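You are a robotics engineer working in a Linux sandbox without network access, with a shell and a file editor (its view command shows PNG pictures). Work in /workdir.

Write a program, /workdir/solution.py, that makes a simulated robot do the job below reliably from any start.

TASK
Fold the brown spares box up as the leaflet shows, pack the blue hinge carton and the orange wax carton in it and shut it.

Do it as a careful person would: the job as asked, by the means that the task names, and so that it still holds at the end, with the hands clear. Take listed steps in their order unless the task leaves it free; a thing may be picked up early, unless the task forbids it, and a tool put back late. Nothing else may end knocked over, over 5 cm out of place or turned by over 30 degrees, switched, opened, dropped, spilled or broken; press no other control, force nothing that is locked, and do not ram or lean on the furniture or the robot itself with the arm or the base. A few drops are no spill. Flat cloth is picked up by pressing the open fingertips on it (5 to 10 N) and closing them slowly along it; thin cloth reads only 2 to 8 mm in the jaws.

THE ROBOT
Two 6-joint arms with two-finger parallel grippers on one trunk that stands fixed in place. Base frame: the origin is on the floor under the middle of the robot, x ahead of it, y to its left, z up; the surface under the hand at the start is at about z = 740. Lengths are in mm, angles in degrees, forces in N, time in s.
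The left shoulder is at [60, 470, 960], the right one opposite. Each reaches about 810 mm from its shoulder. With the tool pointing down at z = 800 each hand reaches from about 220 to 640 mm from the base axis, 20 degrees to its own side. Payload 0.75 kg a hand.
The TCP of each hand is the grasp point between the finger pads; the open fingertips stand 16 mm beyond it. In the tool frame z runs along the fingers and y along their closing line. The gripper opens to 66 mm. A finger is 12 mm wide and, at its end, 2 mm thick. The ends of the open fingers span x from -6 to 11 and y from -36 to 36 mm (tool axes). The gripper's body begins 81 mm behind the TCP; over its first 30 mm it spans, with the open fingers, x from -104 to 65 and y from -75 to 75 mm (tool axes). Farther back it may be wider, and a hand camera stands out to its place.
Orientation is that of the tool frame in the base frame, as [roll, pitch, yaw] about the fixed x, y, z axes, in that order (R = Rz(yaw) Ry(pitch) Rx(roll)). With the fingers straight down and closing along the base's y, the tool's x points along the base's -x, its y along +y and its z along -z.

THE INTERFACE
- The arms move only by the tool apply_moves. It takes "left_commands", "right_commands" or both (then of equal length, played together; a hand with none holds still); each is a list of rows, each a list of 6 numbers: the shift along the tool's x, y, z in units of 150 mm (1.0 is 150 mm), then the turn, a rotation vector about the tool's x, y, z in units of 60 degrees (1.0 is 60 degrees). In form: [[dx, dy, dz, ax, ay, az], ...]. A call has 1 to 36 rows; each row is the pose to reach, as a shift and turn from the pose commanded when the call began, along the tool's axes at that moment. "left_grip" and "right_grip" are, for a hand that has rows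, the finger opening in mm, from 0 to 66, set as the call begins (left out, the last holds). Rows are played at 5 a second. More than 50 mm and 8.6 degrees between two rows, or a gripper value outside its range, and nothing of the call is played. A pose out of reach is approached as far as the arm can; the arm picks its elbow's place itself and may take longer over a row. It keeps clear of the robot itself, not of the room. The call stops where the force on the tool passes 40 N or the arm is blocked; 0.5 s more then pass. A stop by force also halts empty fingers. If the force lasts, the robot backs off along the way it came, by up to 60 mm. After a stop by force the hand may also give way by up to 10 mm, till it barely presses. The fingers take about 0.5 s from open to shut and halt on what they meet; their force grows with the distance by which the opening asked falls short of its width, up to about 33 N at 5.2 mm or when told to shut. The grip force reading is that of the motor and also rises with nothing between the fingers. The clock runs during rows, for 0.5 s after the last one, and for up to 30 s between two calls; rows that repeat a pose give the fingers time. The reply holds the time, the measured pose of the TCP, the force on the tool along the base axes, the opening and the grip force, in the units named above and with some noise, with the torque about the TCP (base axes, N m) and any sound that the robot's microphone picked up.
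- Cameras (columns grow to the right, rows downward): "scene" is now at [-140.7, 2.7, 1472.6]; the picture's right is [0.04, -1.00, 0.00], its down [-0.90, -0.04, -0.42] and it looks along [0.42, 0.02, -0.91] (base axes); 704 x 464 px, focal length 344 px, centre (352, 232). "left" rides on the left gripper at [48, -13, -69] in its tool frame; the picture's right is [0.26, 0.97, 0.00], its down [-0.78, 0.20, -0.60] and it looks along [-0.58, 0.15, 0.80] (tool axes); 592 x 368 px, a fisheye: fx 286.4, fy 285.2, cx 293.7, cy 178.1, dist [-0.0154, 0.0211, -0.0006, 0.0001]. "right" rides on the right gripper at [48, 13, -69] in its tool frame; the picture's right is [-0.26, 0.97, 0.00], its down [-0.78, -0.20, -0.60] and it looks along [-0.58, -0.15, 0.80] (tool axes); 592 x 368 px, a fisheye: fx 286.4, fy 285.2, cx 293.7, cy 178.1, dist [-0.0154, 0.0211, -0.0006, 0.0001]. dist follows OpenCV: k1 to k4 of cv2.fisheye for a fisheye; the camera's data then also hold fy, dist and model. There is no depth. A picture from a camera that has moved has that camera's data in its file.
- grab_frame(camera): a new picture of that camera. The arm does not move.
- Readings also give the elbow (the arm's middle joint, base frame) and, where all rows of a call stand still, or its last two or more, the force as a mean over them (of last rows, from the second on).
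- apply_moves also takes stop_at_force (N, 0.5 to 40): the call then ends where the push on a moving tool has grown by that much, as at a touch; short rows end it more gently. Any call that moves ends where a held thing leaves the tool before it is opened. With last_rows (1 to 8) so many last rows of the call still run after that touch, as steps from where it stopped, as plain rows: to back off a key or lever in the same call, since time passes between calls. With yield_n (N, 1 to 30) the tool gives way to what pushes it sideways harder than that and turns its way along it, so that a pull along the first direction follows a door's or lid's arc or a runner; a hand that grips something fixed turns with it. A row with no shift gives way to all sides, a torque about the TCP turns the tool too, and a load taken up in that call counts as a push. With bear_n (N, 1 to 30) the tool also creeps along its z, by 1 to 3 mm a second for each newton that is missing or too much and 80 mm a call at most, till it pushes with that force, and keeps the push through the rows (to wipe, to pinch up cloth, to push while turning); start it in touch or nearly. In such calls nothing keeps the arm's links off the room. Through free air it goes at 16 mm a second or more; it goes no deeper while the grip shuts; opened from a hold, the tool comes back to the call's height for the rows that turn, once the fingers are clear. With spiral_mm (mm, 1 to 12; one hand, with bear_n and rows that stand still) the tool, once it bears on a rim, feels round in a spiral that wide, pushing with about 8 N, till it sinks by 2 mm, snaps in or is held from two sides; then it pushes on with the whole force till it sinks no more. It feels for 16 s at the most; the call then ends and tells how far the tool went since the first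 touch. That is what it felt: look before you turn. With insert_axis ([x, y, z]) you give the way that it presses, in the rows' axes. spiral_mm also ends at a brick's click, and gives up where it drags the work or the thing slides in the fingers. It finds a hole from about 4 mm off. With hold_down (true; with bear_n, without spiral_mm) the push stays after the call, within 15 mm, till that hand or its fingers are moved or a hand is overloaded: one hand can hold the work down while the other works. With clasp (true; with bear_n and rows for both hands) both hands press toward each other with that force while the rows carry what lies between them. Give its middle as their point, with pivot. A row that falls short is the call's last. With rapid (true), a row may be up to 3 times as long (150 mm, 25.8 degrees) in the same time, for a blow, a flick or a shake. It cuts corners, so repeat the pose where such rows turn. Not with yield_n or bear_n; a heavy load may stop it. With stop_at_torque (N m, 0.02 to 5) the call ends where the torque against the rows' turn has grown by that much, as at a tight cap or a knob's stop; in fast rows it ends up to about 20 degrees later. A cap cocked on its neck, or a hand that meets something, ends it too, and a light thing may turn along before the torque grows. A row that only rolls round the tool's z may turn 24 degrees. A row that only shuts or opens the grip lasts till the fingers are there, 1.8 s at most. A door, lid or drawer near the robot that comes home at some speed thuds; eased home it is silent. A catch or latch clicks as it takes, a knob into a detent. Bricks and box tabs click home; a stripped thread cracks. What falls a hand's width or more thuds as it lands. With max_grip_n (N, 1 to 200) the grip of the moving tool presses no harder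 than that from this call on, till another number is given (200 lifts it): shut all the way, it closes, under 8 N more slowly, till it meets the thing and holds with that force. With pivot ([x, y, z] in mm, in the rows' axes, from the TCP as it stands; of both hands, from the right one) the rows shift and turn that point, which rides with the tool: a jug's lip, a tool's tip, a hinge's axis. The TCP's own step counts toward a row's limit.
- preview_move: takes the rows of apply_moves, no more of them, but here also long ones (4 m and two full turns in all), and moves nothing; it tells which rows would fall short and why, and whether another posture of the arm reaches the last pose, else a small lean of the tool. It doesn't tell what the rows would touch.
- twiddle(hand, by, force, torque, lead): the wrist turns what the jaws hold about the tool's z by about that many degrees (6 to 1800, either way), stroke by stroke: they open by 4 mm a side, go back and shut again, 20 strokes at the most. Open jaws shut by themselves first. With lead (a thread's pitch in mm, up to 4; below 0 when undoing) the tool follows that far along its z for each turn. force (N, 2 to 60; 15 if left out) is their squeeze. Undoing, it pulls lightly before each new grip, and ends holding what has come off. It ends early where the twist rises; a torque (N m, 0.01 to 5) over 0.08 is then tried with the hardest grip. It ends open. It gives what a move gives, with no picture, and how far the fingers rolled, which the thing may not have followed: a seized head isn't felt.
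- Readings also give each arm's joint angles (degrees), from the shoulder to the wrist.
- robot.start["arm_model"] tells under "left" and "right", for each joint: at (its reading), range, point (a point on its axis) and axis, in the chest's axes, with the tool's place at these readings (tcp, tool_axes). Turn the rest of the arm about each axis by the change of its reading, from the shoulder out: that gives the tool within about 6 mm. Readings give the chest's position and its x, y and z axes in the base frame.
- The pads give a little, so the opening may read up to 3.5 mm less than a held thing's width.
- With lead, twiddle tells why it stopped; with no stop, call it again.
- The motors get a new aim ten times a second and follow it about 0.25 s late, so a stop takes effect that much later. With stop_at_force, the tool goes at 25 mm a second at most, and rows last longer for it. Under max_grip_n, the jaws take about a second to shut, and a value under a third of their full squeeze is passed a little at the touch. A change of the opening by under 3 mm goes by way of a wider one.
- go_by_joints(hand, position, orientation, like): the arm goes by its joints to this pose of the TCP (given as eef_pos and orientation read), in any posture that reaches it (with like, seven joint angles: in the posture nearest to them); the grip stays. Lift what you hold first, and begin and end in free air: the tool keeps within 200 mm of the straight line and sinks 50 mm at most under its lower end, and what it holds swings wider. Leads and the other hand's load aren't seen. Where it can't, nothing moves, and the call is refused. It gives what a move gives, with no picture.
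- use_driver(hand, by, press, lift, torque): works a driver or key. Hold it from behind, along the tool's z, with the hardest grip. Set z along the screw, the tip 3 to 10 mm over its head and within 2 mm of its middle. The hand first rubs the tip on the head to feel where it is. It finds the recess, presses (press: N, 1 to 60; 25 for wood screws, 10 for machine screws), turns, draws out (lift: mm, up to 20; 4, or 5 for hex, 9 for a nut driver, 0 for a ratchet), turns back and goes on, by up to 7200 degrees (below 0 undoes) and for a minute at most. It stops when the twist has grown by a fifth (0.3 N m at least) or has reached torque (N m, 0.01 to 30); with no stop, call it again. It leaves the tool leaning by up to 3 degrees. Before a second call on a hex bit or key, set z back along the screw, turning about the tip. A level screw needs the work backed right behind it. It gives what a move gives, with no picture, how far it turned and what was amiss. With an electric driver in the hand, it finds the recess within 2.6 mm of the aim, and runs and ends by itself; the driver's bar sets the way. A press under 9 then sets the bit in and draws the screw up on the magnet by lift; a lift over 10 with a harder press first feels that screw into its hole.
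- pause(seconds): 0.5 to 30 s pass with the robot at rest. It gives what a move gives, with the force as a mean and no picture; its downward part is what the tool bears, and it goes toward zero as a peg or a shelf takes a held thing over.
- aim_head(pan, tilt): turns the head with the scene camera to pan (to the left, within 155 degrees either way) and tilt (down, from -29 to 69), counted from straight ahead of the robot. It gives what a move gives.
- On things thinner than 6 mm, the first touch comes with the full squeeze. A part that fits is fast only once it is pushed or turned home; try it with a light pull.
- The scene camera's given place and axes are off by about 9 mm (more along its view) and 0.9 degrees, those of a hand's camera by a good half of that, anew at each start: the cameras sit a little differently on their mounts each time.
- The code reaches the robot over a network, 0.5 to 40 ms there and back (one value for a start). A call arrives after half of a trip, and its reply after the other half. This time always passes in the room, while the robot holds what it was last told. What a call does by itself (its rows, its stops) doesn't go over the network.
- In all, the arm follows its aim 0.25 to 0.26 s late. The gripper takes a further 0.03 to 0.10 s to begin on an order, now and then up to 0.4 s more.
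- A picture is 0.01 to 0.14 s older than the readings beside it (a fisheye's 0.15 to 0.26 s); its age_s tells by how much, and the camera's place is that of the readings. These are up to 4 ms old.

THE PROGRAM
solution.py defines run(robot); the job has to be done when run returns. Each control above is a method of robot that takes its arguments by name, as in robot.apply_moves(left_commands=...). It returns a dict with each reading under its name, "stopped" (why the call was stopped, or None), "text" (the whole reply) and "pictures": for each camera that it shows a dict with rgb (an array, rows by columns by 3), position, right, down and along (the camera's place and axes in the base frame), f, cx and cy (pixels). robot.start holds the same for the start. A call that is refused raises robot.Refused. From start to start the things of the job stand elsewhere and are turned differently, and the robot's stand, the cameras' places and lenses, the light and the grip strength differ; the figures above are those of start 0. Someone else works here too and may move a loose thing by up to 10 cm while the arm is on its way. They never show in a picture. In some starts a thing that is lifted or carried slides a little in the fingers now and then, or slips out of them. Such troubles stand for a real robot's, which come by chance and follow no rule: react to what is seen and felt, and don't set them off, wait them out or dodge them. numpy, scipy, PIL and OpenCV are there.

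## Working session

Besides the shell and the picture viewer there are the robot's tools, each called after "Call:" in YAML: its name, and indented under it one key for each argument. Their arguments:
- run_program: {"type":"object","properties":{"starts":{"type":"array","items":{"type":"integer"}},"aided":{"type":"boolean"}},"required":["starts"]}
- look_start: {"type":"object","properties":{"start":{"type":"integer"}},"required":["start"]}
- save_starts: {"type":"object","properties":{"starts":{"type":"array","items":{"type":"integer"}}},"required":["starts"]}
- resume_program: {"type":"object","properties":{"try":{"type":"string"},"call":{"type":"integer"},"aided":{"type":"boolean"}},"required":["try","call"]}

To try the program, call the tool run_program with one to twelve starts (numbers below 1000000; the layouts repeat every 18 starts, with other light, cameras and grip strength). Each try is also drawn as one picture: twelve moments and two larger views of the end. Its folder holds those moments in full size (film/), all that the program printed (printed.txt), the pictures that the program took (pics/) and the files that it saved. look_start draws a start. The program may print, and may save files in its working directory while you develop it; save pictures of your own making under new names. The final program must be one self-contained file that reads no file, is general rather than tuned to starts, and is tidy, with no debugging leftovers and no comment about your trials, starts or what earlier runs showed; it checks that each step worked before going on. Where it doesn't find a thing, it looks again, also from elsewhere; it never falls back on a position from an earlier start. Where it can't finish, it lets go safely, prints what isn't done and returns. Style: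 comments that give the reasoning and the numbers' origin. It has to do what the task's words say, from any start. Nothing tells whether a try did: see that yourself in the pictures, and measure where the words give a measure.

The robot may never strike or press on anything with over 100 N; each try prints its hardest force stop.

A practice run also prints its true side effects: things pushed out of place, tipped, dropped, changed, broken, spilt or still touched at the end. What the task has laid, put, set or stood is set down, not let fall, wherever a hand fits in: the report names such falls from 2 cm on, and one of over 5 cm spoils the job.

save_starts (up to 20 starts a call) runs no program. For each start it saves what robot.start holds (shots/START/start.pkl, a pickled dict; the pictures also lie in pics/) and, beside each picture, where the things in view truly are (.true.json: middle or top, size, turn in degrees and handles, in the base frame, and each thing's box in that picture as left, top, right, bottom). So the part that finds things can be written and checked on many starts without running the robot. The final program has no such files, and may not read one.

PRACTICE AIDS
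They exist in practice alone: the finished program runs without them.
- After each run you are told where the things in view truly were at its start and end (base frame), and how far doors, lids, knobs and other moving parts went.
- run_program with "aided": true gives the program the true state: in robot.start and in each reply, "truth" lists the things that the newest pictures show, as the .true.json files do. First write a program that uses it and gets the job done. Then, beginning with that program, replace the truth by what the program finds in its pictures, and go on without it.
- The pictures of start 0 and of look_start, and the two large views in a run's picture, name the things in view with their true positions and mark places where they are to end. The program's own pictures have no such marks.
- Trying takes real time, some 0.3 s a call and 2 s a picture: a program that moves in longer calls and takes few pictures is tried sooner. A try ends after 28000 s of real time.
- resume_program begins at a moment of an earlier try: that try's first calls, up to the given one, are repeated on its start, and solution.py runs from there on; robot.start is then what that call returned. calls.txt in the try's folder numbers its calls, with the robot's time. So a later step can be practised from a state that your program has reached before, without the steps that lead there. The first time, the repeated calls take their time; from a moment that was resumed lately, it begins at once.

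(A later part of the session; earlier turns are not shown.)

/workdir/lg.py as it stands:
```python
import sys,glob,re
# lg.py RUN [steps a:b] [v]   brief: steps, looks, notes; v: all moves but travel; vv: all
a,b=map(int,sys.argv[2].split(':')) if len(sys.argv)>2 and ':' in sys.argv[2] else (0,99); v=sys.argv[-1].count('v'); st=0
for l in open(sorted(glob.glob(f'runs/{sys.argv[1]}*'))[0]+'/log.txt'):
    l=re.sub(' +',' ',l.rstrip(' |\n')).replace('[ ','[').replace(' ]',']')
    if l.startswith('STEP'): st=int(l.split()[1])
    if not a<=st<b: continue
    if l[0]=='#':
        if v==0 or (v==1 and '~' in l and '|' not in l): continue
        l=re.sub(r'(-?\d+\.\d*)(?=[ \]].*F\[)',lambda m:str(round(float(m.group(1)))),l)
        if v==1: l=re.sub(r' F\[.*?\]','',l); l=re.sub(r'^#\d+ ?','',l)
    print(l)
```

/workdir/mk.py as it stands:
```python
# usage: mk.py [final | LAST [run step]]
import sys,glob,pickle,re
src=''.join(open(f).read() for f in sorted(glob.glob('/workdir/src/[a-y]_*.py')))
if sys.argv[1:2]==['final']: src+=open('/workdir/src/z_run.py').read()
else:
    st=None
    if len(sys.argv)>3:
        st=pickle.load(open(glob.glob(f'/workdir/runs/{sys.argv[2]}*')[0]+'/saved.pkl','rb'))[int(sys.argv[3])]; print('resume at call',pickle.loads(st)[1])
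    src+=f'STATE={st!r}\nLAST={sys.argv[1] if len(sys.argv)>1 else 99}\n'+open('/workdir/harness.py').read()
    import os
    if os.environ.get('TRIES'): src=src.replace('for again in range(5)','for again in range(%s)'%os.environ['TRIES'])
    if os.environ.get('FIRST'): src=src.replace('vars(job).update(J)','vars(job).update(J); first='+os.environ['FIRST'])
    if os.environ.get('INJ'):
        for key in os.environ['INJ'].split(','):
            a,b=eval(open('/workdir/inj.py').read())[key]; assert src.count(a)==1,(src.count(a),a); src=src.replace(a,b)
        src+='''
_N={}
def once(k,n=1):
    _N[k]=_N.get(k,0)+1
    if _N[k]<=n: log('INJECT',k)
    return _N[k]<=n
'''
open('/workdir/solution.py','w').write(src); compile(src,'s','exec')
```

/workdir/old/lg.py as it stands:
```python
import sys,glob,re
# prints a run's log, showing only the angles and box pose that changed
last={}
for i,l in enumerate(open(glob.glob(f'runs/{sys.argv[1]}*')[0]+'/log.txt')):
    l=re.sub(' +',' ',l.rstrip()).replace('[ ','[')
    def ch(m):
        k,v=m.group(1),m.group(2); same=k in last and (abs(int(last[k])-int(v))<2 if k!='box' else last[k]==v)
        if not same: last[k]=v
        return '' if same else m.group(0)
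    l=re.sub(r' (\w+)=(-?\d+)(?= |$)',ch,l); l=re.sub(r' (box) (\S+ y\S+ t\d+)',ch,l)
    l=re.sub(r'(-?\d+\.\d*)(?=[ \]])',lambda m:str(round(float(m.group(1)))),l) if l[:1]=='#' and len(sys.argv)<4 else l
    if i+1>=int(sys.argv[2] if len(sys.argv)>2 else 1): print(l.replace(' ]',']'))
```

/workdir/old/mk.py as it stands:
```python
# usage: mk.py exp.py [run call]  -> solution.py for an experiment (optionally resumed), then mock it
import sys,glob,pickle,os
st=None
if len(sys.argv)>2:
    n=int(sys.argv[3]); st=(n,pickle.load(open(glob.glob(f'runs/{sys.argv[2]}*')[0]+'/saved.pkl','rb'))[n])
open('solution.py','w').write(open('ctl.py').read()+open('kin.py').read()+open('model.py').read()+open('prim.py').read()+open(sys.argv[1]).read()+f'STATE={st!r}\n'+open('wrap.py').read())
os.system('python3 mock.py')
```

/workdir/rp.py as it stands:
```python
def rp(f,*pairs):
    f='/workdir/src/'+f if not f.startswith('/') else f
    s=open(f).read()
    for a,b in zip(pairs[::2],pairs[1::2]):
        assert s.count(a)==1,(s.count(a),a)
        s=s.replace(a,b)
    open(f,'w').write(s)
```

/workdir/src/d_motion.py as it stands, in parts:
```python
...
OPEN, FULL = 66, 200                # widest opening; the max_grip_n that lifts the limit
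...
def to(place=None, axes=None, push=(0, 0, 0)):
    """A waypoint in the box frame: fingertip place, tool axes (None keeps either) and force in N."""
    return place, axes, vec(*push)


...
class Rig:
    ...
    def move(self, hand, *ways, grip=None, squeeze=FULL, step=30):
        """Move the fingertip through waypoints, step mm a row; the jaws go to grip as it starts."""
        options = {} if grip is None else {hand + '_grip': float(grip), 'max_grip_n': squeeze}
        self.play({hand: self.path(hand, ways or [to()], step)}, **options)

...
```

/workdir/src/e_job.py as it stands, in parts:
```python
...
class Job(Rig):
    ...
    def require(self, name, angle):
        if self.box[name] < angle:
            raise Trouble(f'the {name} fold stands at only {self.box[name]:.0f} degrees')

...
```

```bash
cd /workdir && for r in 086_start34 086_start35; do python3 lg.py $r 17:19 v | grep -E "fold_wing|LOOK|PRINT" | cut -c1-150; echo; done; python3 lg.py 086_start36 5:7 v | cut -c1-150 | head -50; for r in runs/08[256]*; do echo $r $(grep -E "LOOK.*back=.*[rl]w=[789]" $r/log.txt | grep -v flap | grep -oE "[rl]w=[0-9]+/[0-9]+" | tr '\n' ' '); done 2>/dev/null
```

```text
~fold_wing:17 R[99 -188 115] e[0 0 0] w56.0/0 | y=2
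fold_wing:18 R[88 -138 116] e[-1 1 0] w56.0/0
fold_wing:20 R[19 -125 109] e[-5 4 -1] w55.7/0 | x=376 y=-1 yaw=-2 rw=60 lid=8 back=91
fold_wing:20 R[24 -99 115] e[0 0 0] w55.8/0 | x=378 y=2 yaw=-0 rw=95 lid=1
fold_wing:20 R[38 -70 117] e[4 -1 1] w56.2/0 | x=381 y=5 yaw=1 rw=134 lid=-2
fold_wing:22 R[63 -71 120] e[2 -4 -4] w12.6/2 | rw=161 lid=1
fold_wing:23 R[45 -66 125] e[0 1 0] w65.9/0 | rw=92
fold_wing:24 R[45 -187 151] e[0 0 1] w65.9/0 | rw=86
LOOK30 #460 [378.6 5.5 0.5] err [-1. 1.2 0.2] back=89/90 lid=1/-0 rw=86/86
LOOK31 #469 [378.4 3.8 0.1] err [-1.2 1. -0.1]
LOOK32 #475 [377.9 4.2 0.8] err [-1.5 1.5 0.5] lid=1/-0 lw=0/-0
fold_wing:18 L[80 139 117] e[-1 0 0] w55.8/0
fold_wing:20 L[20 126 110] e[-6 -3 -1] w55.5/0 | x=379 tilt=2 lid=7 lw=53
fold_wing:20 L[22 97 116] e[-4 -2 -2] w55.8/0 | lid=-3 lw=93
fold_wing:20 L[38 68 117] e[1 0 0] w56.0/1 | tilt=0 lid=-5 lw=136
fold_wing:22 L[61 67 123] e[-2 0 -2] w12.6/2 | lid=-0 lw=162
fold_wing:23 L[47 66 125] e[0 -1 0] w65.8/0 | lw=94
fold_wing:24 L[49 188 150] e[2 1 0] w65.8/0 | lw=76
LOOK33 #487 [378. 3.8 0.7] err [-1.3 1.9 0.6] back=89/90 lid=0/-1 lw=76/76
PRINT Trying to fold the left wing: the left wing fold stands at only 76 degrees
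LOOK34 #501 [377.8 3.7 0.5] err [-1.4 1.7 0.5] lw=76/76
LOOK35 #507 [377.6 4.1 -0.4] err [-1.7 2.2 -0.5]
LOOK36 #513 [376. 3.1 -0.] err [-1.3 1.5 0.5] front=84/90 lid=-0/-0 lw=76/76
~fold_wing:17 L[92 188 117] e[-1 0 0] w55.8/0 | y=1
fold_wing:18 L[80 138 117] e[-2 -2 0] w55.8/0
fold_wing:20 L[12 119 110] e[-14 -10 -1] w55.8/0
fold_wing:20 L[17 92 118] e[-10 -8 1] w56.0/1 | lid=-4 lw=91
fold_wing:20 L[36 66 119] e[-1 -3 2] w56.0/1 | back=85 lw=120
fold_wing:22 L[60 63 121] e[-4 -4 -4] w44.2/33 | tilt=2 lid=-7 lw=125
fold_wing:23 L[49 67 124] e[1 0 -1] w65.9/0 | tilt=0 lid=-2 lw=86
fold_wing:24 L[50 188 149] e[1 1 -1] w65.9/0
LOOK37 #525 [375.9 3.3 0.1] err [-1.4 1.6 0.5] front=85/90 back=85/85 lid=0/-0 lw=86/85

fold_wing:18 R[88 -139 115] e[0 1 -2] w56.2/0
fold_wing:20 R[18 -126 108] e[-7 2 -1] w55.8/0 | x=372 y=-2 yaw=-2 rw=57 back=91 lid=6
fold_wing:20 R[22 -98 116] e[-2 2 0] w55.8/0 | x=376 y=2 yaw=1 rw=92 lid=0
fold_wing:20 R[37 -68 118] e[2 1 2] w56.2/1 | x=377 y=4 yaw=2 rw=133 lid=-2
fold_wing:22 R[61 -70 121] e[0 -3 -4] w10.5/3 | x=376 y=2 yaw=1 rw=165 lid=0
fold_wing:23 R[46 -65 125] e[0 2 0] w65.5/0 | rw=102
fold_wing:24 R[48 -188 150] e[2 -1 0] w65.5/0 | rw=78 lid=-1
LOOK30 #459 [378.9 3.7 0.7] err [3.1 0.9 -0.3] back=90/91 lid=-0/-1 rw=79/78
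PRINT Trying to fold the right wing: the right wing fold stands at only 79 degrees
LOOK31 #473 [378.6 3.3 1.3] err [2.5 1. 0.2] rw=81/78
LOOK32 #479 [378.4 4. 0.8] err [2.4 1.6 -0.3]
LOOK33 #485 [378.1 3.8 1.] err [3.3 1.2 -0.2] lid=0/-1 rw=79/78
fold_wing:18 R[77 -136 117] e[-3 4 0] w55.4/0
fold_wing:20 R[12 -118 110] e[-14 11 -1] w55.4/0
fold_wing:20 R[17 -91 119] e[-9 8 2] w55.8/1 | rw=95 lid=-6
fold_wing:20 R[36 -66 119] e[-1 3 1] w55.8/1 | rw=124 back=85
fold_wing:22 R[62 -67 124] e[-1 0 -1] w12.5/1 | rw=164 back=89 lid=1
fold_wing:23 R[47 -66 126] e[-1 1 1] w65.5/0 | rw=100
fold_wing:24 R[49 -186 149] e[1 1 -1] w65.5/0 | rw=86 lid=-0
LOOK34 #497 [378.7 3.4 0.5] err [3.5 1.4 -0.5] back=89/89 lid=-0/-0 rw=87/86
LOOK35 #506 [377.1 2.7 0.4] err [1.9 0.7 -0.6]
LOOK36 #512 [379.2 3.2 1.4] err [2.8 0.8 0.1] lid=0/-0 lw=1/0
fold_wing:18 L[82 137 117] e[-2 -3 0] w55.8/0
fold_wing:20 L[21 125 111] e[-5 -4 0] w55.4/0 | tilt=2 back=91 lid=8 lw=54
fold_wing:20 L[22 98 116] e[-4 -1 -1] w55.8/0 | lid=-2 lw=92
fold_wing:20 L[38 68 118] e[2 -1 0] w56.2/0 | tilt=0 lw=139
fold_wing:22 L[63 67 123] e[0 0 -2] w15.2/2 | back=88 lw=158
fold_wing:23 L[48 66 125] e[0 -1 0] w65.9/0 | lid=-0 lw=94
fold_wing:24 L[48 188 151] e[0 0 1] w65.9/0 | lw=89
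LOOK37 #524 [378.8 2.6 1.] err [2.6 1.6 0.] back=88/88 lid=1/-0 lw=89/89

STEP 5 start the front wall after call 118 t=206
let_go:9 L[20 90 72] e[-1 0 -2] w0.0/23
LOOK3 #123 [312.1 23.7 20.1] err [0.1 -5.5 -0.9]
crank:12 R[-88 -108 3] e[0 -2 0] w66.0/0
crank:14 R[-88 -108 2] e[0 -2 -1] w58.8/10 | y=28
crank:15 R[-88 -107 3] e[0 -1 0] w58.8/10 | rfe=32
crank:18 R[-87 -106 52] e[1 0 -1] w65.6/0 | y=30 rfe=8
LOOK4 #131 [312.6 23.8 20.] err [-0. -5.8 -0.8] rfe=13/8
take_ear:10 R[-97 -136 6] e[0 0 0] w65.6/0
take_ear:11 R[-97 -136 5] e[0 0 -1] w54.1/33 | x=315
drag:8 R[-79 -143 7] e[0 -3 0] w54.1/33 | x=351 y=25 yaw=15
press:10 L[13 64 4] e[1 -1 1] w0.0/23 | back=20 rfe=10
start_wall:17 R[-90 -138 22] e[0 -4 0] w54.1/33 | rfe=20 front=23
start_wall:18 R[-91 -134 22] e[0 0 -1] w66.0/0 | rfe=11
start_wall:20 R[-59 -127 97] e[1 -1 0] w66.0/0
LOOK5 #142 [351.1 18.6 13.5] err [-1.1 -6. -0.9] front=23/22 rfe=13/11
STEP 6 fold up the front wall after call 142 t=242
press:10 L[10 65 4] e[1 -2 1] w0.0/23
fold_front:20 R[-94 -151 4] e[-2 -1 2] w0.0/26 | rfe=-0 front=0
fold_front:21 R[-92 -153 65] e[0 -3 2] w0.0/26 | rfe=6 front=10
fold_front:24 R[-133 -42 7] e[-1 0 1] w65.6/0
STOP 149 stopped in row 6 (left hand): the force on the tool passed its limit at 40 N (the readings
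BYJ 149 left go_on
BYJ 150 right go_on
fold_front:25 R[-56 -48 49] e[12 -6 0] w66.0/0 | x=362 yaw=16 front=16
LOOK6 #155 [360.4 20.2 15.4] err [-1.2 -5.8 -1.] front=15/16 rfe=13/6
fold_front:28 R[-22 -50 35] e[7 -8 -6] w66.0/0
fold_front:28 R[-14 -48 20] e[3 -6 -6] w66.0/0
fold_front:30 R[-97 -74 89] e[3 -2 -1] w66.0/0
fold_front:31 R[61 -253 129] e[1 -3 -1] w66.0/0
LOOK7 #163 [362. 19.8 15.6] err [0.3 -6.2 -0.9] front=15/16 lfe=-1/1 rfe=8/6
PRINT Trying to fold up the front wall: the front fold stands at only 15 degrees
BYJ 164 right back_off
back_off:14 R[94 -254 130] e[1 0 0] w66.0/0
back_off:15 R[94 -254 130] e[0 0 0] w66.0/0
BYJ 168 left back_off
LOOK8 #173 [362.7 19.1 15.5] err [1.1 -6.9 -0.9] front=15/16
press:10 L[5 68 4] e[5 -2 2] w0.0/0
fold_front:20 R[-95 -150 4] e[-3 0 1] w0.0/26 | rfe=-0 front=0
fold_front:21 R[-94 -150 63] e[-2 0 0] w0.0/26 | rfe=6 front=9
fold_front:24 R[-133 -42 8] e[-2 0 2] w66.0/0
fold_front:25 R[-70 -36 50] e[-2 6 1] w66.0/0 | x=368 y=29 yaw=19 front=82
LOOK9 #183 [367.8 21.9 17.9] err [-0.2 -6.7 -0.9] front=79/82
fold_front:28 R[-34 -37 38] e[-6 5 -3] w66.0/0 | rfe=-1 front=135
fold_front:28 R[-25 -36 28] e[-8 6 2] w66.0/0 | lfe=-42 rfe=-42 front=151
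fold_front:30 R[-97 -72 90] e[3 0 0] w66.0/0 | x=370 lfe=-39 rfe=-39 front=95
fold_front:31 R[60 -252 129] e[0 -2 -1] w66.0/0
LOOK10 #191 [370. 23.5 18.6] err [0.3 -5.5 -0.9] front=94/95 lfe=-40/-39 rfe=-40/-39
runs/082_start23 rw=84/84 lw=88/88
runs/082_start25 rw=87/85 lw=96/94
runs/082_start28 rw=91/91 lw=86/85
runs/082_start29
runs/085_start29 rw=87/86 lw=88/87
runs/085_start30 rw=85/86 lw=88/88
runs/085_start31
runs/085_start32 rw=93/94 lw=95/95
runs/085_start33 rw=85/85 lw=87/86
runs/085_start34
runs/086_start31 rw=90/91 lw=88/89
runs/086_start34 rw=86/86 lw=76/76 lw=86/85
runs/086_start35 rw=79/78 rw=87/86 lw=89/89
runs/086_start36 rw=86/86 lw=87/86
runs/086_start37 rw=86/82 lw=85/85
runs/086_start38
```

```bash
cd /workdir && python3 - <<'E'
from rp import rp
rp('e_job.py',"""        self.move(hand, to(place), to(place - 15 * X), grip=OPEN)
        self.move(hand, to(place + (-15, 120 * s, 25)))
""","""        self.move(hand, to(place), to(place - 20 * X), grip=OPEN)       # the 54 mm wing swings free between the jaws
        self.move(hand, to(place + (-20, 120 * s, 25)))
""","""by some 15 mm
""","""by some 15 mm
        self.require('front', 55)
""")
E
python3 mock.py 99 2 2>&1 | tail -12; python3 mk.py 99
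```

```text
  237 r BYJ travel:16 fold_ears:21 rail-far -39 at [ 631. -320.  987.] d405-far -24 wrist-far -21
  238 r fold_ears:22 rail-far -39 at [ 631. -292.  932.] d405-far -23 wrist-far -21
  239 r fold_ears:24 rail-far -21 at [ 617. -228.  858.] d405-far -5 wrist-far -2
  275 r raise_side:17 HANDS 20
  325 l raise_side:17 HANDS 20
  349 r let_go:6 stand_by:3 pack:10 f+-front 2 f--front -1
  367 l set_down:3 pack:26 f+-floor 8 f--floor 8
  368 l set_down:7 pack:26 f+-blue 4 f+-floor 8 f--floor 8
  389 r set_down:3 pack:26 f+-floor 8 f--floor 8
  390 r set_down:7 pack:26 f+-oran 4 f+-floor 8 f--floor 8
  402 l clamp_front:12 fold_flap:3 f--blue 15
layout 2 483 calls 118 pics 978 s
```

Call:
run_program:
  starts: [38,39,40,41,42,43,44,45,46,52]
  aided: true

```text
start 38: the program ran to its end; ended at 1031 s after 539 calls; force stops 0; side effects: none; picture: runs/088_start38/film.png
truly, at the start (base frame, mm): brown spares box middle [301.0, -116.0, 741.0], turned -73.0 degrees; blue hinge carton middle [240.0, 282.0, 749.0], turned -167.0 degrees; brown spares box inside top [305.0, -115.0, 743.0], turned -73.0 degrees; orange wax carton middle [247.0, -415.0, 749.0], turned 42.0 degrees; brown spares box right inner wall middle [363.0, -316.0, 741.0], turned to 0.0 degrees (shut 90.0, open 0.0); brown spares box right wall top middle [353.0, -283.0, 741.0], turned to 0.0 degrees (shut 90.0, open 0.0); brown spares box right outer wall middle [342.0, -250.0, 741.0], turned to 0.0 degrees (shut 90.0, open 0.0); brown spares box right front ear middle [248.0, -273.0, 741.0], turned to -0.0 degrees (shut 90.0, open 0.0); brown spares box left back ear middle [354.0, 41.0, 741.0], turned to 0.0 degrees (shut 90.0, open 0.0); brown spares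 box right back ear middle [433.0, -216.0, 741.0], turned to 0.0 degrees (shut 90.0, open 0.0); brown spares box left lid wing middle [453.0, 57.0, 741.0], turned to 0.0 degrees (shut 90.0, open 0.0); brown spares box left outer wall middle [260.0, 18.0, 741.0], turned to 0.0 degrees (shut 90.0, open 0.0); brown spares box left wall top middle [249.0, 51.0, 741.0], turned to 0.0 degrees (shut 90.0, open 0.0); brown spares box left inner wall middle [239.0, 84.0, 741.0], turned to 0.0 degrees (shut 90.0, open 0.0); brown spares box back wall middle [395.0, -87.0, 741.0], turned to -0.0 degrees (shut 90.0, open 0.0); brown spares box lid middle [487.0, -58.0, 741.0], turned to -0.0 degrees (shut 90.0, open 0.0)
truly, at the end (base frame, mm): brown spares box right wall top middle [366.0, -112.0, 804.0], turned to 91.3 degrees (shut 90.0, open 0.0); brown spares box left wall top middle [380.0, 98.0, 804.0], turned to 91.2 degrees (shut 90.0, open 0.0); brown spares box right outer wall middle [366.0, -115.0, 773.0], turned to 89.6 degrees (shut 90.0, open 0.0); brown spares box right lid wing middle [366.0, -104.0, 779.0], turned to 89.1 degrees (shut 90.0, open 0.0); brown spares box right inner wall middle [366.0, -108.0, 773.0], turned to 88.1 degrees (shut 90.0, open 0.0); brown spares box left outer wall middle [380.0, 102.0, 773.0], turned to 89.6 degrees (shut 90.0, open 0.0); brown spares box left lid wing middle [379.0, 90.0, 779.0], turned to 89.1 degrees (shut 90.0, open 0.0); brown spares box left inner wall middle [380.0, 94.0, 773.0], turned to 88.2 degrees (shut 90.0, open 0.0); brown spares box lid middle [373.0, -7.0, 802.0], turned to 90.8 degrees (shut 90.0, open 0.0); brown spares box front wall middle [306.0, -2.0, 773.0], turned to 89.1 degrees (shut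 90.0, open 0.0)
truly, parts that move: brown spares box right inner wall turns from 90 (shut) to 0 (open) degrees: 0 at the start, 0 to 111 on the way, 88.1 at the end; brown spares box right wall top turns from 90 (shut) to 0 (open) degrees: 0 at the start, -0.8 to 98.2 on the way, 91.3 at the end; brown spares box right outer wall turns from 90 (shut) to 0 (open) degrees: 0 at the start, -2.3 to 90.4 on the way, 89.6 at the end; brown spares box right front ear turns from 90 (shut) to 0 (open) degrees: -0 at the start, -64 to 146.8 on the way, 89.6 at the end; brown spares box left back ear turns from 90 (shut) to 0 (open) degrees: 0 at the start, -77.4 to 146 on the way, 89.6 at the end; brown spares box right back ear turns from 90 (shut) to 0 (open) degrees: 0 at the start, -77.4 to 144.6 on the way, 89.6 at the end; brown spares box left lid wing turns from 90 (shut) to 0 (open) degrees: 0 at the start, 0 to 159.4 on the way, 89.1 at the end; brown spares box left outer wall turns from 90 (shut) to 0 (open) degrees: 0 at the start, -0.2 to 90.4 on the way, 89.6 at the end
DONE

start 39: the program ran to its end; ended at 1030 s after 535 calls; force stops 0; side effects: none; picture: runs/088_start39/film.png
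truly, at the start (base frame, mm): brown spares box middle [304.0, 30.0, 741.0], turned -93.0 degrees; blue hinge carton middle [433.0, 365.0, 749.0], turned 136.0 degrees; brown spares box inside top [308.0, 30.0, 743.0], turned -93.0 degrees; orange wax carton middle [458.0, -265.0, 749.0], turned 51.0 degrees; brown spares box right outer wall middle [296.0, -110.0, 741.0], turned to 0.0 degrees (shut 90.0, open 0.0); brown spares box right wall top middle [293.0, -145.0, 741.0], turned to 0.0 degrees (shut 90.0, open 0.0); brown spares box right back ear middle [392.0, -110.0, 741.0], turned to 0.0 degrees (shut 90.0, open 0.0); brown spares box right inner wall middle [291.0, -179.0, 741.0], turned to 0.0 degrees (shut 90.0, open 0.0); brown spares box right front ear middle [199.0, -99.0, 741.0], turned to -0.0 degrees (shut 90.0, open 0.0); brown spares box back wall middle [402.0, 24.0, 741.0], turned to -0.0 degrees (shut 90.0, open 0.0); brown spares box right lid wing middle [492.0, -102.0, 741.0], turned to 0.0 degrees (shut 90.0, open 0.0); brown spares box left wall top middle [314.0, 204.0, 741.0], turned to 0.0 degrees (shut 90.0, open 0.0); brown spares box left inner wall middle [316.0, 239.0, 741.0], turned to 0.0 degrees (shut 90.0, open 0.0); brown spares box left outer wall middle [312.0, 170.0, 741.0], turned to 0.0 degrees (shut 90.0, open 0.0); brown spares box left back ear middle [408.0, 159.0, 741.0], turned to 0.0 degrees (shut 90.0, open 0.0); brown spares box front wall middle [206.0, 36.0, 741.0], turned to 0.0 degrees (shut 90.0, open 0.0)
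truly, at the end (base frame, mm): brown spares box left wall top middle [374.0, 113.0, 804.0], turned to 92.0 degrees (shut 90.0, open 0.0); brown spares box right wall top middle [381.0, -98.0, 805.0], turned to 90.1 degrees (shut 90.0, open 0.0); brown spares box left outer wall middle [374.0, 116.0, 773.0], turned to 89.6 degrees (shut 90.0, open 0.0); brown spares box right outer wall middle [381.0, -101.0, 773.0], turned to 89.6 degrees (shut 90.0, open 0.0); brown spares box left lid wing middle [374.0, 105.0, 779.0], turned to 89.0 degrees (shut 90.0, open 0.0); brown spares box left inner wall middle [375.0, 109.0, 773.0], turned to 87.3 degrees (shut 90.0, open 0.0); brown spares box right inner wall middle [381.0, -94.0, 773.0], turned to 89.3 degrees (shut 90.0, open 0.0); brown spares box lid middle [378.0, 8.0, 802.0], turned to 90.8 degrees (shut 90.0, open 0.0); brown spares box front wall middle [311.0, 5.0, 773.0], turned to 89.1 degrees (shut 90.0, open 0.0)
truly, parts that move: brown spares box right outer wall turns from 90 (shut) to 0 (open) degrees: 0 at the start, -2.1 to 90.4 on the way, 89.6 at the end; brown spares box right wall top turns from 90 (shut) to 0 (open) degrees: 0 at the start, -0.8 to 99 on the way, 90.1 at the end; brown spares box right back ear turns from 90 (shut) to 0 (open) degrees: 0 at the start, -71.5 to 142.6 on the way, 89.6 at the end; brown spares box right inner wall turns from 90 (shut) to 0 (open) degrees: 0 at the start, 0 to 111.1 on the way, 89.3 at the end; brown spares box right front ear turns from 90 (shut) to 0 (open) degrees: -0 at the start, -65.9 to 149.7 on the way, 89.6 at the end; brown spares box back wall turns from 90 (shut) to 0 (open) degrees: -0 at the start, -0.3 to 160.1 on the way, 91.2 at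 the end; brown spares box right lid wing turns from 90 (shut) to 0 (open) degrees: 0 at the start, -15.9 to 160.8 on the way, 89.1 at the end; brown spares box left wall top turns from 90 (shut) to 0 (open) degrees: 0 at the start, -0.8 to 99 on the way, 92 at the end
DONE

start 40: the program ran to its end; ended at 1024 s after 515 calls; force stops 0; side effects: none; picture: runs/088_start40/film.png
truly, at the start (base frame, mm): brown spares box middle [323.0, -35.0, 741.0], turned -83.0 degrees; blue hinge carton middle [309.0, 369.0, 749.0], turned -119.0 degrees; brown spares box inside top [327.0, -35.0, 743.0], turned -83.0 degrees; orange wax carton middle [487.0, -360.0, 749.0], turned 146.0 degrees; brown spares box left wall top middle [303.0, 138.0, 741.0], turned to 0.0 degrees (shut 90.0, open 0.0); brown spares box left outer wall middle [307.0, 104.0, 741.0], turned to 0.0 degrees (shut 90.0, open 0.0); brown spares box left inner wall middle [299.0, 173.0, 741.0], turned to 0.0 degrees (shut 90.0, open 0.0); brown spares box right wall top middle [343.0, -209.0, 741.0], turned to 0.0 degrees (shut 90.0, open 0.0); brown spares box left back ear middle [403.0, 110.0, 741.0], turned to 0.0 degrees (shut 90.0, open 0.0); brown spares box right outer wall middle [339.0, -174.0, 741.0], turned to 0.0 degrees (shut 90.0, open 0.0); brown spares box right inner wall middle [347.0, -243.0, 741.0], turned to 0.0 degrees (shut 90.0, open 0.0); brown spares box right back ear middle [435.0, -158.0, 741.0], turned to 0.0 degrees (shut 90.0, open 0.0); brown spares box left front ear middle [211.0, 87.0, 741.0], turned to -0.0 degrees (shut 90.0, open 0.0); brown spares box right front ear middle [243.0, -180.0, 741.0], turned to -0.0 degrees (shut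 90.0, open 0.0); brown spares box left lid wing middle [504.0, 107.0, 741.0], turned to 0.0 degrees (shut 90.0, open 0.0); brown spares box back wall middle [421.0, -24.0, 741.0], turned to -0.0 degrees (shut 90.0, open 0.0)
truly, at the end (base frame, mm): brown spares box right wall top middle [380.0, -113.0, 804.0], turned to 92.4 degrees (shut 90.0, open 0.0); brown spares box left wall top middle [382.0, 97.0, 805.0], turned to 89.2 degrees (shut 90.0, open 0.0); brown spares box right outer wall middle [380.0, -116.0, 773.0], turned to 89.6 degrees (shut 90.0, open 0.0); brown spares box left outer wall middle [382.0, 101.0, 773.0], turned to 89.6 degrees (shut 90.0, open 0.0); brown spares box right lid wing middle [380.0, -105.0, 779.0], turned to 89.0 degrees (shut 90.0, open 0.0); brown spares box right inner wall middle [380.0, -109.0, 773.0], turned to 87.0 degrees (shut 90.0, open 0.0); brown spares box left inner wall middle [382.0, 94.0, 774.0], turned to 90.2 degrees (shut 90.0, open 0.0); brown spares box lid middle [382.0, -8.0, 802.0], turned to 90.8 degrees (shut 90.0, open 0.0); brown spares box front wall middle [314.0, -7.0, 773.0], turned to 89.1 degrees (shut 90.0, open 0.0); spares box leaflet middle [763.0, -160.0, 873.0], turned -105.0 degrees
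truly, parts that move: brown spares box left wall top turns from 90 (shut) to 0 (open) degrees: 0 at the start, -1 to 99.1 on the way, 89.2 at the end; brown spares box left outer wall turns from 90 (shut) to 0 (open) degrees: 0 at the start, -0.4 to 90.4 on the way, 89.6 at the end; brown spares box left inner wall turns from 90 (shut) to 0 (open) degrees: 0 at the start, 0 to 109.1 on the way, 90.2 at the end; brown spares box right wall top turns from 90 (shut) to 0 (open) degrees: 0 at the start, -0.7 to 98.9 on the way, 92.4 at the end; brown spares box left back ear turns from 90 (shut) to 0 (open) degrees: 0 at the start, -77.1 to 143.8 on the way, 89.6 at the end; brown spares box right outer wall turns from 90 (shut) to 0 (open) degrees: 0 at the start, -2 to 90.4 on the way, 89.6 at the end; brown spares box right inner wall turns from 90 (shut) to 0 (open) degrees: 0 at the start, 0 to 108.9 on the way, 87 at the end; brown spares box right back ear turns from 90 (shut) to 0 (open) degrees: 0 at the start, -77.1 to 145 on the way, 89.6 at the end
DONE

start 41: the program ran to its end; ended at 1129 s after 617 calls; force stops 0; side effects: none; picture: runs/088_start41/film.png
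truly, at the start (base frame, mm): brown spares box middle [327.0, 47.0, 741.0], turned -65.0 degrees; blue hinge carton middle [432.0, 392.0, 749.0], turned -19.0 degrees; brown spares box inside top [331.0, 49.0, 743.0], turned -65.0 degrees; orange wax carton middle [424.0, -275.0, 749.0], turned 124.0 degrees; brown spares box left back ear middle [357.0, 210.0, 741.0], turned to 0.0 degrees (shut 90.0, open 0.0); brown spares box left outer wall middle [267.0, 173.0, 741.0], turned to 0.0 degrees (shut 90.0, open 0.0); brown spares box left wall top middle [253.0, 205.0, 741.0], turned to 0.0 degrees (shut 90.0, open 0.0); brown spares box left lid wing middle [453.0, 240.0, 741.0], turned to 0.0 degrees (shut 90.0, open 0.0); brown spares box left inner wall middle [238.0, 236.0, 741.0], turned to 0.0 degrees (shut 90.0, open 0.0); brown spares box right front ear middle [298.0, -116.0, 741.0], turned to -0.0 degrees (shut 90.0, open 0.0); brown spares box front wall middle [239.0, 5.0, 741.0], turned to 0.0 degrees (shut 90.0, open 0.0); brown spares box back wall middle [416.0, 89.0, 741.0], turned to -0.0 degrees (shut 90.0, open 0.0); brown spares box right outer wall middle [387.0, -80.0, 741.0], turned to 0.0 degrees (shut 90.0, open 0.0); brown spares box right wall top middle [402.0, -111.0, 741.0], turned to 0.0 degrees (shut 90.0, open 0.0); brown spares box lid middle [503.0, 130.0, 741.0], turned to -0.0 degrees (shut 90.0, open 0.0); brown spares box right inner wall middle [417.0, -142.0, 741.0], turned to 0.0 degrees (shut 90.0, open 0.0)
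truly, at the end (base frame, mm): brown spares box left wall top middle [375.0, 105.0, 804.0], turned to 92.4 degrees (shut 90.0, open 0.0); brown spares box right wall top middle [375.0, -105.0, 804.0], turned to 92.1 degrees (shut 90.0, open 0.0); brown spares box left outer wall middle [375.0, 109.0, 773.0], turned to 89.6 degrees (shut 90.0, open 0.0); brown spares box right outer wall middle [375.0, -108.0, 773.0], turned to 89.6 degrees (shut 90.0, open 0.0); brown spares box left lid wing middle [374.0, 98.0, 779.0], turned to 89.0 degrees (shut 90.0, open 0.0); brown spares box left inner wall middle [375.0, 102.0, 773.0], turned to 86.9 degrees (shut 90.0, open 0.0); brown spares box right inner wall middle [375.0, -101.0, 773.0], turned to 87.3 degrees (shut 90.0, open 0.0); brown spares box lid middle [375.0, 0.0, 802.0], turned to 90.8 degrees (shut 90.0, open 0.0); brown spares box front wall middle [308.0, 0.0, 773.0], turned to 89.1 degrees (shut 90.0, open 0.0)
truly, parts that move: brown spares box left back ear turns from 90 (shut) to 0 (open) degrees: 0 at the start, -72.6 to 145 on the way, 89.6 at the end; brown spares box left outer wall turns from 90 (shut) to 0 (open) degrees: 0 at the start, -3 to 90.4 on the way, 89.6 at the end; brown spares box left wall top turns from 90 (shut) to 0 (open) degrees: 0 at the start, -0.8 to 92.7 on the way, 92.4 at the end; brown spares box left lid wing turns from 90 (shut) to 0 (open) degrees: 0 at the start, 0 to 162.5 on the way, 89 at the end; brown spares box left inner wall turns from 90 (shut) to 0 (open) degrees: 0 at the start, 0 to 109.3 on the way, 86.9 at the end; brown spares box right front ear turns from 90 (shut) to 0 (open) degrees: -0 at the start, -62.1 to 147.4 on the way, 89.6 at the end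; brown spares box front wall turns from 90 (shut) to 0 (open) degrees: 0 at the start, -0.7 to 156 on the way, 89.1 at the end; brown spares box back wall turns from 90 (shut) to 0 (open) degrees: -0 at the start, -0.3 to 160.4 on the way, 91.2 at the end
Trying to pack the blue hinge carton: the blue hinge carton has slid in the jaws
Trying to pack the blue hinge carton: the blue hinge carton has slid in the jaws
DONE

start 42: the program ran to its end; ended at 1098 s after 583 calls; force stops 1, the hardest at 40 N; side effects: none; picture: runs/088_start42/film.png
truly, at the start (base frame, mm): brown spares box middle [348.0, 142.0, 741.0], turned -58.0 degrees; blue hinge carton middle [399.0, 430.0, 749.0], turned 151.0 degrees; brown spares box inside top [351.0, 144.0, 743.0], turned -58.0 degrees; orange wax carton middle [399.0, -250.0, 749.0], turned 51.0 degrees; brown spares box right front ear middle [338.0, -24.0, 741.0], turned to -0.0 degrees (shut 90.0, open 0.0); brown spares box front wall middle [265.0, 90.0, 741.0], turned to 0.0 degrees (shut 90.0, open 0.0); brown spares box right outer wall middle [423.0, 24.0, 741.0], turned to 0.0 degrees (shut 90.0, open 0.0); brown spares box right wall top middle [442.0, -6.0, 741.0], turned to 0.0 degrees (shut 90.0, open 0.0); brown spares box left lid wing middle [449.0, 349.0, 741.0], turned to 0.0 degrees (shut 90.0, open 0.0); brown spares box right inner wall middle [460.0, -35.0, 741.0], turned to 0.0 degrees (shut 90.0, open 0.0); brown spares box left back ear middle [358.0, 308.0, 741.0], turned to 0.0 degrees (shut 90.0, open 0.0); brown spares box left front ear middle [194.0, 204.0, 741.0], turned to -0.0 degrees (shut 90.0, open 0.0); brown spares box right back ear middle [502.0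, 80.0, 741.0], turned to 0.0 degrees (shut 90.0, open 0.0); brown spares box lid middle [512.0, 246.0, 741.0], turned to -0.0 degrees (shut 90.0, open 0.0); brown spares box back wall middle [431.0, 194.0, 741.0], turned to -0.0 degrees (shut 90.0, open 0.0); brown spares box tuck flap middle [591.0, 296.0, 741.0], turned to -0.0 degrees (shut 90.0, open 0.0)
truly, at the end (base frame, mm): brown spares box left wall top middle [378.0, 107.0, 804.0], turned to 94.0 degrees (shut 90.0, open 0.0); brown spares box right wall top middle [380.0, -103.0, 804.0], turned to 90.7 degrees (shut 90.0, open 0.0); brown spares box left outer wall middle [378.0, 110.0, 773.0], turned to 89.6 degrees (shut 90.0, open 0.0); brown spares box right outer wall middle [380.0, -107.0, 773.0], turned to 89.6 degrees (shut 90.0, open 0.0); brown spares box left lid wing middle [378.0, 99.0, 779.0], turned to 89.0 degrees (shut 90.0, open 0.0); brown spares box left inner wall middle [378.0, 103.0, 773.0], turned to 85.4 degrees (shut 90.0, open 0.0); brown spares box right lid wing middle [380.0, -95.0, 779.0], turned to 89.1 degrees (shut 90.0, open 0.0); brown spares box right inner wall middle [380.0, -99.0, 773.0], turned to 88.7 degrees (shut 90.0, open 0.0); brown spares box lid middle [379.0, 2.0, 802.0], turned to 90.8 degrees (shut 90.0, open 0.0); brown spares box front wall middle [312.0, 1.0, 773.0], turned to 89.1 degrees (shut 90.0, open 0.0)
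truly, parts that move: brown spares box right front ear turns from 90 (shut) to 0 (open) degrees: -0 at the start, -66.3 to 146.8 on the way, 89.6 at the end; brown spares box front wall turns from 90 (shut) to 0 (open) degrees: 0 at the start, -0.6 to 157.4 on the way, 89.1 at the end; brown spares box right outer wall turns from 90 (shut) to 0 (open) degrees: 0 at the start, -4.1 to 90.4 on the way, 89.6 at the end; brown spares box right wall top turns from 90 (shut) to 0 (open) degrees: 0 at the start, -0.9 to 98.9 on the way, 90.7 at the end; brown spares box left lid wing turns from 90 (shut) to 0 (open) degrees: 0 at the start, 0 to 163.5 on the way, 89 at the end; brown spares box right inner wall turns from 90 (shut) to 0 (open) degrees: 0 at the start, 0 to 111 on the way, 88.7 at the end; brown spares box left back ear turns from 90 (shut) to 0 (open) degrees: 0 at the start, -63.9 to 145.5 on the way, 89.6 at the end; brown spares box left front ear turns from 90 (shut) to 0 (open) degrees: -0 at the start, -66.3 to 147.8 on the way, 89.6 at the end
Trying to fold up the front wall: the front fold stands at only 14 degrees
DONE

start 43: the program ran to its end; ended at 239 s after 173 calls; force stops 0; side effects: none; picture: runs/088_start43/film.png
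truly, at the start (base frame, mm): brown spares box middle [357.0, 13.0, 741.0], turned -123.0 degrees; blue hinge carton middle [319.0, 422.0, 749.0], turned 35.0 degrees; brown spares box inside top [361.0, 11.0, 743.0], turned -123.0 degrees; orange wax carton middle [579.0, -344.0, 749.0], turned -177.0 degrees; brown spares box right back ear middle [364.0, -153.0, 741.0], turned to 0.0 degrees (shut 90.0, open 0.0); brown spares box left front ear middle [350.0, 179.0, 741.0], turned to -0.0 degrees (shut 90.0, open 0.0); brown spares box left outer wall middle [434.0, 130.0, 741.0], turned to 0.0 degrees (shut 90.0, open 0.0); brown spares box left wall top middle [453.0, 159.0, 741.0], turned to 0.0 degrees (shut 90.0, open 0.0); brown spares box right lid wing middle [455.0, -195.0, 741.0], turned to 0.0 degrees (shut 90.0, open 0.0); brown spares box left inner wall middle [472.0, 188.0, 741.0], turned to 0.0 degrees (shut 90.0, open 0.0); brown spares box right outer wall middle [281.0, -104.0, 741.0], turned to 0.0 degrees (shut 90.0, open 0.0); brown spares box right wall top middle [262.0, -133.0, 741.0], turned to 0.0 degrees (shut 90.0, open 0.0); brown spares box back wall middle [439.0, -41.0, 741.0], turned to -0.0 degrees (shut 90.0, open 0.0); brown spares box right inner wall middle [243.0, -162.0, 741.0], turned to 0.0 degrees (shut 90.0, open 0.0); brown spares box front wall middle [276.0, 66.0, 741.0], turned to 0.0 degrees (shut 90.0, open 0.0); brown spares box lid middle [520.0, -94.0, 741.0], turned to -0.0 degrees (shut 90.0, open 0.0)
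truly, at the end (base frame, mm): brown spares box middle [308.0, 18.0, 742.0], turned -71.0 degrees; blue hinge carton middle [324.0, 432.0, 749.0], turned -90.0 degrees; brown spares box inside top [312.0, 19.0, 743.0], turned -71.0 degrees; orange wax carton middle [634.0, -337.0, 749.0], turned -177.0 degrees; brown spares box left lid wing middle [446.0, 193.0, 788.0], turned to 0.5 degrees (shut 90.0, open 0.0); brown spares box left back ear middle [353.0, 176.0, 753.0], turned to 0.5 degrees (shut 90.0, open 0.0); brown spares box right inner wall middle [377.0, -180.0, 742.0], turned to -0.0 degrees (shut 90.0, open 0.0); brown spares box left inner wall middle [239.0, 215.0, 742.0], turned to 0.1 degrees (shut 90.0, open 0.0); brown spares box left wall top middle [251.0, 183.0, 742.0], turned to 0.1 degrees (shut 90.0, open 0.0); brown spares box right wall top middle [366.0, -148.0, 742.0], turned to -0.0 degrees (shut 90.0, open 0.0); brown spares box left outer wall middle [262.0, 150.0, 742.0], turned to 0.3 degrees (shut 90.0, open 0.0); brown spares box right front ear middle [261.0, -142.0, 742.0], turned to 0.1 degrees (shut 90.0, open 0.0); brown spares box right outer wall middle [354.0, -115.0, 742.0], turned to 0.0 degrees (shut 90.0, open 0.0); brown spares box lid middle [484.0, 79.0, 787.0], turned to 0.0 degrees (shut 90.0, open 0.0); brown spares box right back ear middle [440.0, -79.0, 758.0], turned to 11.9 degrees (shut 90.0, open 0.0); brown spares box tuck flap middle [566.0, 107.0, 820.0], turned to -0.0 degrees (shut 90.0, open 0.0)
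truly, parts that move: brown spares box right back ear turns from 90 (shut) to 0 (open) degrees: 0 at the start, 0 to 32.3 on the way, 11.9 at the end; brown spares box left front ear turns from 90 (shut) to 0 (open) degrees: -0 at the start, -0 to 0.5 on the way, 0.5 at the end; brown spares box left outer wall turns from 90 (shut) to 0 (open) degrees: 0 at the start, 0 to 0.4 on the way, 0.3 at the end; brown spares box left wall top turns from 90 (shut) to 0 (open) degrees: 0 at the start, 0 to 0.1 on the way, 0.1 at the end; brown spares box right lid wing turns from 90 (shut) to 0 (open) degrees: 0 at the start, 0 to 0.2 on the way, 0.2 at the end; brown spares box left inner wall turns from 90 (shut) to 0 (open) degrees: 0 at the start, 0 to 0.1 on the way, 0.1 at the end; brown spares box right outer wall turns from 90 (shut) to 0 (open) degrees: 0 at the start, 0 to 0.1 on the way, 0 at the end; brown spares box right wall top turns from 90 (shut) to 0 (open) degrees: 0 at the start, 0 to 0 on the way, -0 at the end
Trying to move the cartons aside: the orange wax carton is not in the jaws
Trying to move the cartons aside: the carton cannot be reached
Trying to move the cartons aside: the carton cannot be reached
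Trying to move the cartons aside: the carton cannot be reached
Trying to move the cartons aside: the carton cannot be reached
gave up move the cartons aside

start 44: the program ran to its end; ended at 1044 s after 543 calls; force stops 1, the hardest at 40 N; side effects: none; picture: runs/088_start44/film.png
truly, at the start (base frame, mm): brown spares box middle [266.0, -7.0, 741.0], turned -99.0 degrees; blue hinge carton middle [310.0, 402.0, 749.0], turned 28.0 degrees; brown spares box inside top [270.0, -7.0, 743.0], turned -99.0 degrees; orange wax carton middle [461.0, -260.0, 749.0], turned -80.0 degrees; brown spares box left back ear middle [382.0, 112.0, 741.0], turned to 0.0 degrees (shut 90.0, open 0.0); brown spares box left inner wall middle [298.0, 200.0, 741.0], turned to 0.0 degrees (shut 90.0, open 0.0); brown spares box left wall top middle [293.0, 166.0, 741.0], turned to 0.0 degrees (shut 90.0, open 0.0); brown spares box left outer wall middle [288.0, 132.0, 741.0], turned to 0.0 degrees (shut 90.0, open 0.0); brown spares box right back ear middle [341.0, -155.0, 741.0], turned to 0.0 degrees (shut 90.0, open 0.0); brown spares box back wall middle [363.0, -22.0, 741.0], turned to -0.0 degrees (shut 90.0, open 0.0); brown spares box right outer wall middle [245.0, -145.0, 741.0], turned to 0.0 degrees (shut 90.0, open 0.0); brown spares box left lid wing middle [478.0, 83.0, 741.0], turned to 0.0 degrees (shut 90.0, open 0.0); brown spares box right wall top middle [239.0, -179.0, 741.0], turned to 0.0 degrees (shut 90.0, open 0.0); brown spares box right lid wing middle [442.0, -156.0, 741.0], turned to 0.0 degrees (shut 90.0, open 0.0); brown spares box right inner wall middle [234.0, -213.0, 741.0], turned to 0.0 degrees (shut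 90.0, open 0.0); brown spares box lid middle [458.0, -36.0, 741.0], turned to -0.0 degrees (shut 90.0, open 0.0)
truly, at the end (base frame, mm): brown spares box right wall top middle [370.0, -102.0, 804.0], turned to 92.5 degrees (shut 90.0, open 0.0); brown spares box left wall top middle [371.0, 109.0, 804.0], turned to 91.1 degrees (shut 90.0, open 0.0); brown spares box right outer wall middle [370.0, -105.0, 773.0], turned to 89.6 degrees (shut 90.0, open 0.0); brown spares box left outer wall middle [371.0, 112.0, 773.0], turned to 89.6 degrees (shut 90.0, open 0.0); brown spares box right inner wall middle [370.0, -98.0, 773.0], turned to 86.9 degrees (shut 90.0, open 0.0); brown spares box right lid wing middle [369.0, -92.0, 779.0], turned to 92.6 degrees (shut 90.0, open 0.0); brown spares box left inner wall middle [371.0, 105.0, 773.0], turned to 88.2 degrees (shut 90.0, open 0.0); brown spares box left lid wing middle [371.0, 99.0, 779.0], turned to 93.4 degrees (shut 90.0, open 0.0); brown spares box lid middle [371.0, 4.0, 802.0], turned to 90.8 degrees (shut 90.0, open 0.0); brown spares box front wall middle [304.0, 4.0, 773.0], turned to 89.1 degrees (shut 90.0, open 0.0)
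truly, parts that move: brown spares box left back ear turns from 90 (shut) to 0 (open) degrees: 0 at the start, -41.2 to 144.1 on the way, 89.6 at the end; brown spares box left inner wall turns from 90 (shut) to 0 (open) degrees: 0 at the start, 0 to 110.5 on the way, 88.2 at the end; brown spares box left wall top turns from 90 (shut) to 0 (open) degrees: 0 at the start, -0.8 to 97.9 on the way, 91.1 at the end; brown spares box left outer wall turns from 90 (shut) to 0 (open) degrees: 0 at the start, -1.1 to 90.4 on the way, 89.6 at the end; brown spares box right back ear turns from 90 (shut) to 0 (open) degrees: 0 at the start, -73 to 142.9 on the way, 89.6 at the end; brown spares box back wall turns from 90 (shut) to 0 (open) degrees: -0 at the start, -0.2 to 160.5 on the way, 91.2 at the end; brown spares box right outer wall turns from 90 (shut) to 0 (open) degrees: 0 at the start, -1.9 to 90.4 on the way, 89.6 at the end; brown spares box left lid wing turns from 90 (shut) to 0 (open) degrees: 0 at the start, 0 to 166.8 on the way, 93.4 at the end
DONE

start 45: the program ran to its end; ended at 1075 s after 573 calls; force stops 0; side effects: none; picture: runs/088_start45/film.png
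truly, at the start (base frame, mm): brown spares box middle [317.0, 32.0, 741.0], turned -120.0 degrees; blue hinge carton middle [416.0, 393.0, 749.0], turned 44.0 degrees; brown spares box inside top [321.0, 30.0, 743.0], turned -120.0 degrees; orange wax carton middle [350.0, -379.0, 749.0], turned 29.0 degrees; brown spares box left outer wall middle [388.0, 153.0, 741.0], turned to 0.0 degrees (shut 90.0, open 0.0); brown spares box left wall top middle [405.0, 183.0, 741.0], turned to 0.0 degrees (shut 90.0, open 0.0); brown spares box left inner wall middle [422.0, 213.0, 741.0], turned to 0.0 degrees (shut 90.0, open 0.0); brown spares box left front ear middle [301.0, 197.0, 741.0], turned to -0.0 degrees (shut 90.0, open 0.0); brown spares box right back ear middle [333.0, -134.0, 741.0], turned to 0.0 degrees (shut 90.0, open 0.0); brown spares box left back ear middle [469.0, 100.0, 741.0], turned to 0.0 degrees (shut 90.0, open 0.0); brown spares box right outer wall middle [247.0, -89.0, 741.0], turned to 0.0 degrees (shut 90.0, open 0.0); brown spares box right wall top middle [230.0, -120.0, 741.0], turned to 0.0 degrees (shut 90.0, open 0.0); brown spares box right lid wing middle [426.0, -171.0, 741.0], turned to 0.0 degrees (shut 90.0, open 0.0); brown spares box back wall middle [402.0, -18.0, 741.0], turned to -0.0 degrees (shut 90.0, open 0.0); brown spares box right inner wall middle [212.0, -149.0, 741.0], turned to 0.0 degrees (shut 90.0, open 0.0); brown spares box front wall middle [233.0, 81.0, 741.0], turned to 0.0 degrees (shut 90.0, open 0.0)
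truly, at the end (base frame, mm): brown spares box left wall top middle [372.0, 110.0, 804.0], turned to 91.7 degrees (shut 90.0, open 0.0); brown spares box right wall top middle [380.0, -100.0, 804.0], turned to 91.2 degrees (shut 90.0, open 0.0); brown spares box left outer wall middle [372.0, 114.0, 773.0], turned to 89.6 degrees (shut 90.0, open 0.0); brown spares box left lid wing middle [372.0, 103.0, 779.0], turned to 89.1 degrees (shut 90.0, open 0.0); brown spares box left inner wall middle [372.0, 107.0, 773.0], turned to 87.7 degrees (shut 90.0, open 0.0); brown spares box right outer wall middle [380.0, -103.0, 773.0], turned to 89.6 degrees (shut 90.0, open 0.0); brown spares box right inner wall middle [379.0, -96.0, 773.0], turned to 88.2 degrees (shut 90.0, open 0.0); brown spares box lid middle [376.0, 5.0, 802.0], turned to 90.9 degrees (shut 90.0, open 0.0); brown spares box front wall middle [309.0, 3.0, 773.0], turned to 89.1 degrees (shut 90.0, open 0.0)
truly, parts that move: brown spares box left outer wall turns from 90 (shut) to 0 (open) degrees: 0 at the start, -3.4 to 90.4 on the way, 89.6 at the end; brown spares box left wall top turns from 90 (shut) to 0 (open) degrees: 0 at the start, -0.8 to 99.1 on the way, 91.7 at the end; brown spares box left inner wall turns from 90 (shut) to 0 (open) degrees: 0 at the start, 0 to 109.3 on the way, 87.7 at the end; brown spares box left front ear turns from 90 (shut) to 0 (open) degrees: -0 at the start, -68 to 148.7 on the way, 89.6 at the end; brown spares box right back ear turns from 90 (shut) to 0 (open) degrees: 0 at the start, -69.1 to 142.1 on the way, 89.6 at the end; brown spares box left back ear turns from 90 (shut) to 0 (open) degrees: 0 at the start, -69.1 to 144.9 on the way, 89.6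 at the end; brown spares box right outer wall turns from 90 (shut) to 0 (open) degrees: 0 at the start, -3.3 to 90.4 on the way, 89.6 at the end; brown spares box right wall top turns from 90 (shut) to 0 (open) degrees: 0 at the start, -1.1 to 98.5 on the way, 91.2 at the end
Trying to pack the blue hinge carton: the blue hinge carton is not in the jaws
DONE

start 46: the program ran to its end; ended at 1023 s after 528 calls; force stops 0; side effects: none; picture: runs/088_start46/film.png
truly, at the start (base frame, mm): brown spares box middle [300.0, 29.0, 741.0], turned -96.0 degrees; blue hinge carton middle [343.0, 354.0, 749.0], turned 82.0 degrees; brown spares box inside top [304.0, 28.0, 743.0], turned -96.0 degrees; orange wax carton middle [306.0, -318.0, 749.0], turned 164.0 degrees; brown spares box left back ear middle [411.0, 152.0, 741.0], turned to 0.0 degrees (shut 90.0, open 0.0); brown spares box left outer wall middle [315.0, 168.0, 741.0], turned to 0.0 degrees (shut 90.0, open 0.0); brown spares box left wall top middle [319.0, 203.0, 741.0], turned to 0.0 degrees (shut 90.0, open 0.0); brown spares box left inner wall middle [323.0, 237.0, 741.0], turned to 0.0 degrees (shut 90.0, open 0.0); brown spares box left lid wing middle [508.0, 127.0, 741.0], turned to 0.0 degrees (shut 90.0, open 0.0); brown spares box back wall middle [397.0, 18.0, 741.0], turned to -0.0 degrees (shut 90.0, open 0.0); brown spares box left front ear middle [218.0, 173.0, 741.0], turned to -0.0 degrees (shut 90.0, open 0.0); brown spares box lid middle [493.0, 7.0, 741.0], turned to -0.0 degrees (shut 90.0, open 0.0); brown spares box front wall middle [203.0, 39.0, 741.0], turned to 0.0 degrees (shut 90.0, open 0.0); brown spares box right outer wall middle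 [284.0, -110.0, 741.0], turned to 0.0 degrees (shut 90.0, open 0.0); brown spares box right wall top middle [281.0, -145.0, 741.0], turned to 0.0 degrees (shut 90.0, open 0.0); brown spares box right front ear middle [189.0, -95.0, 741.0], turned to -0.0 degrees (shut 90.0, open 0.0)
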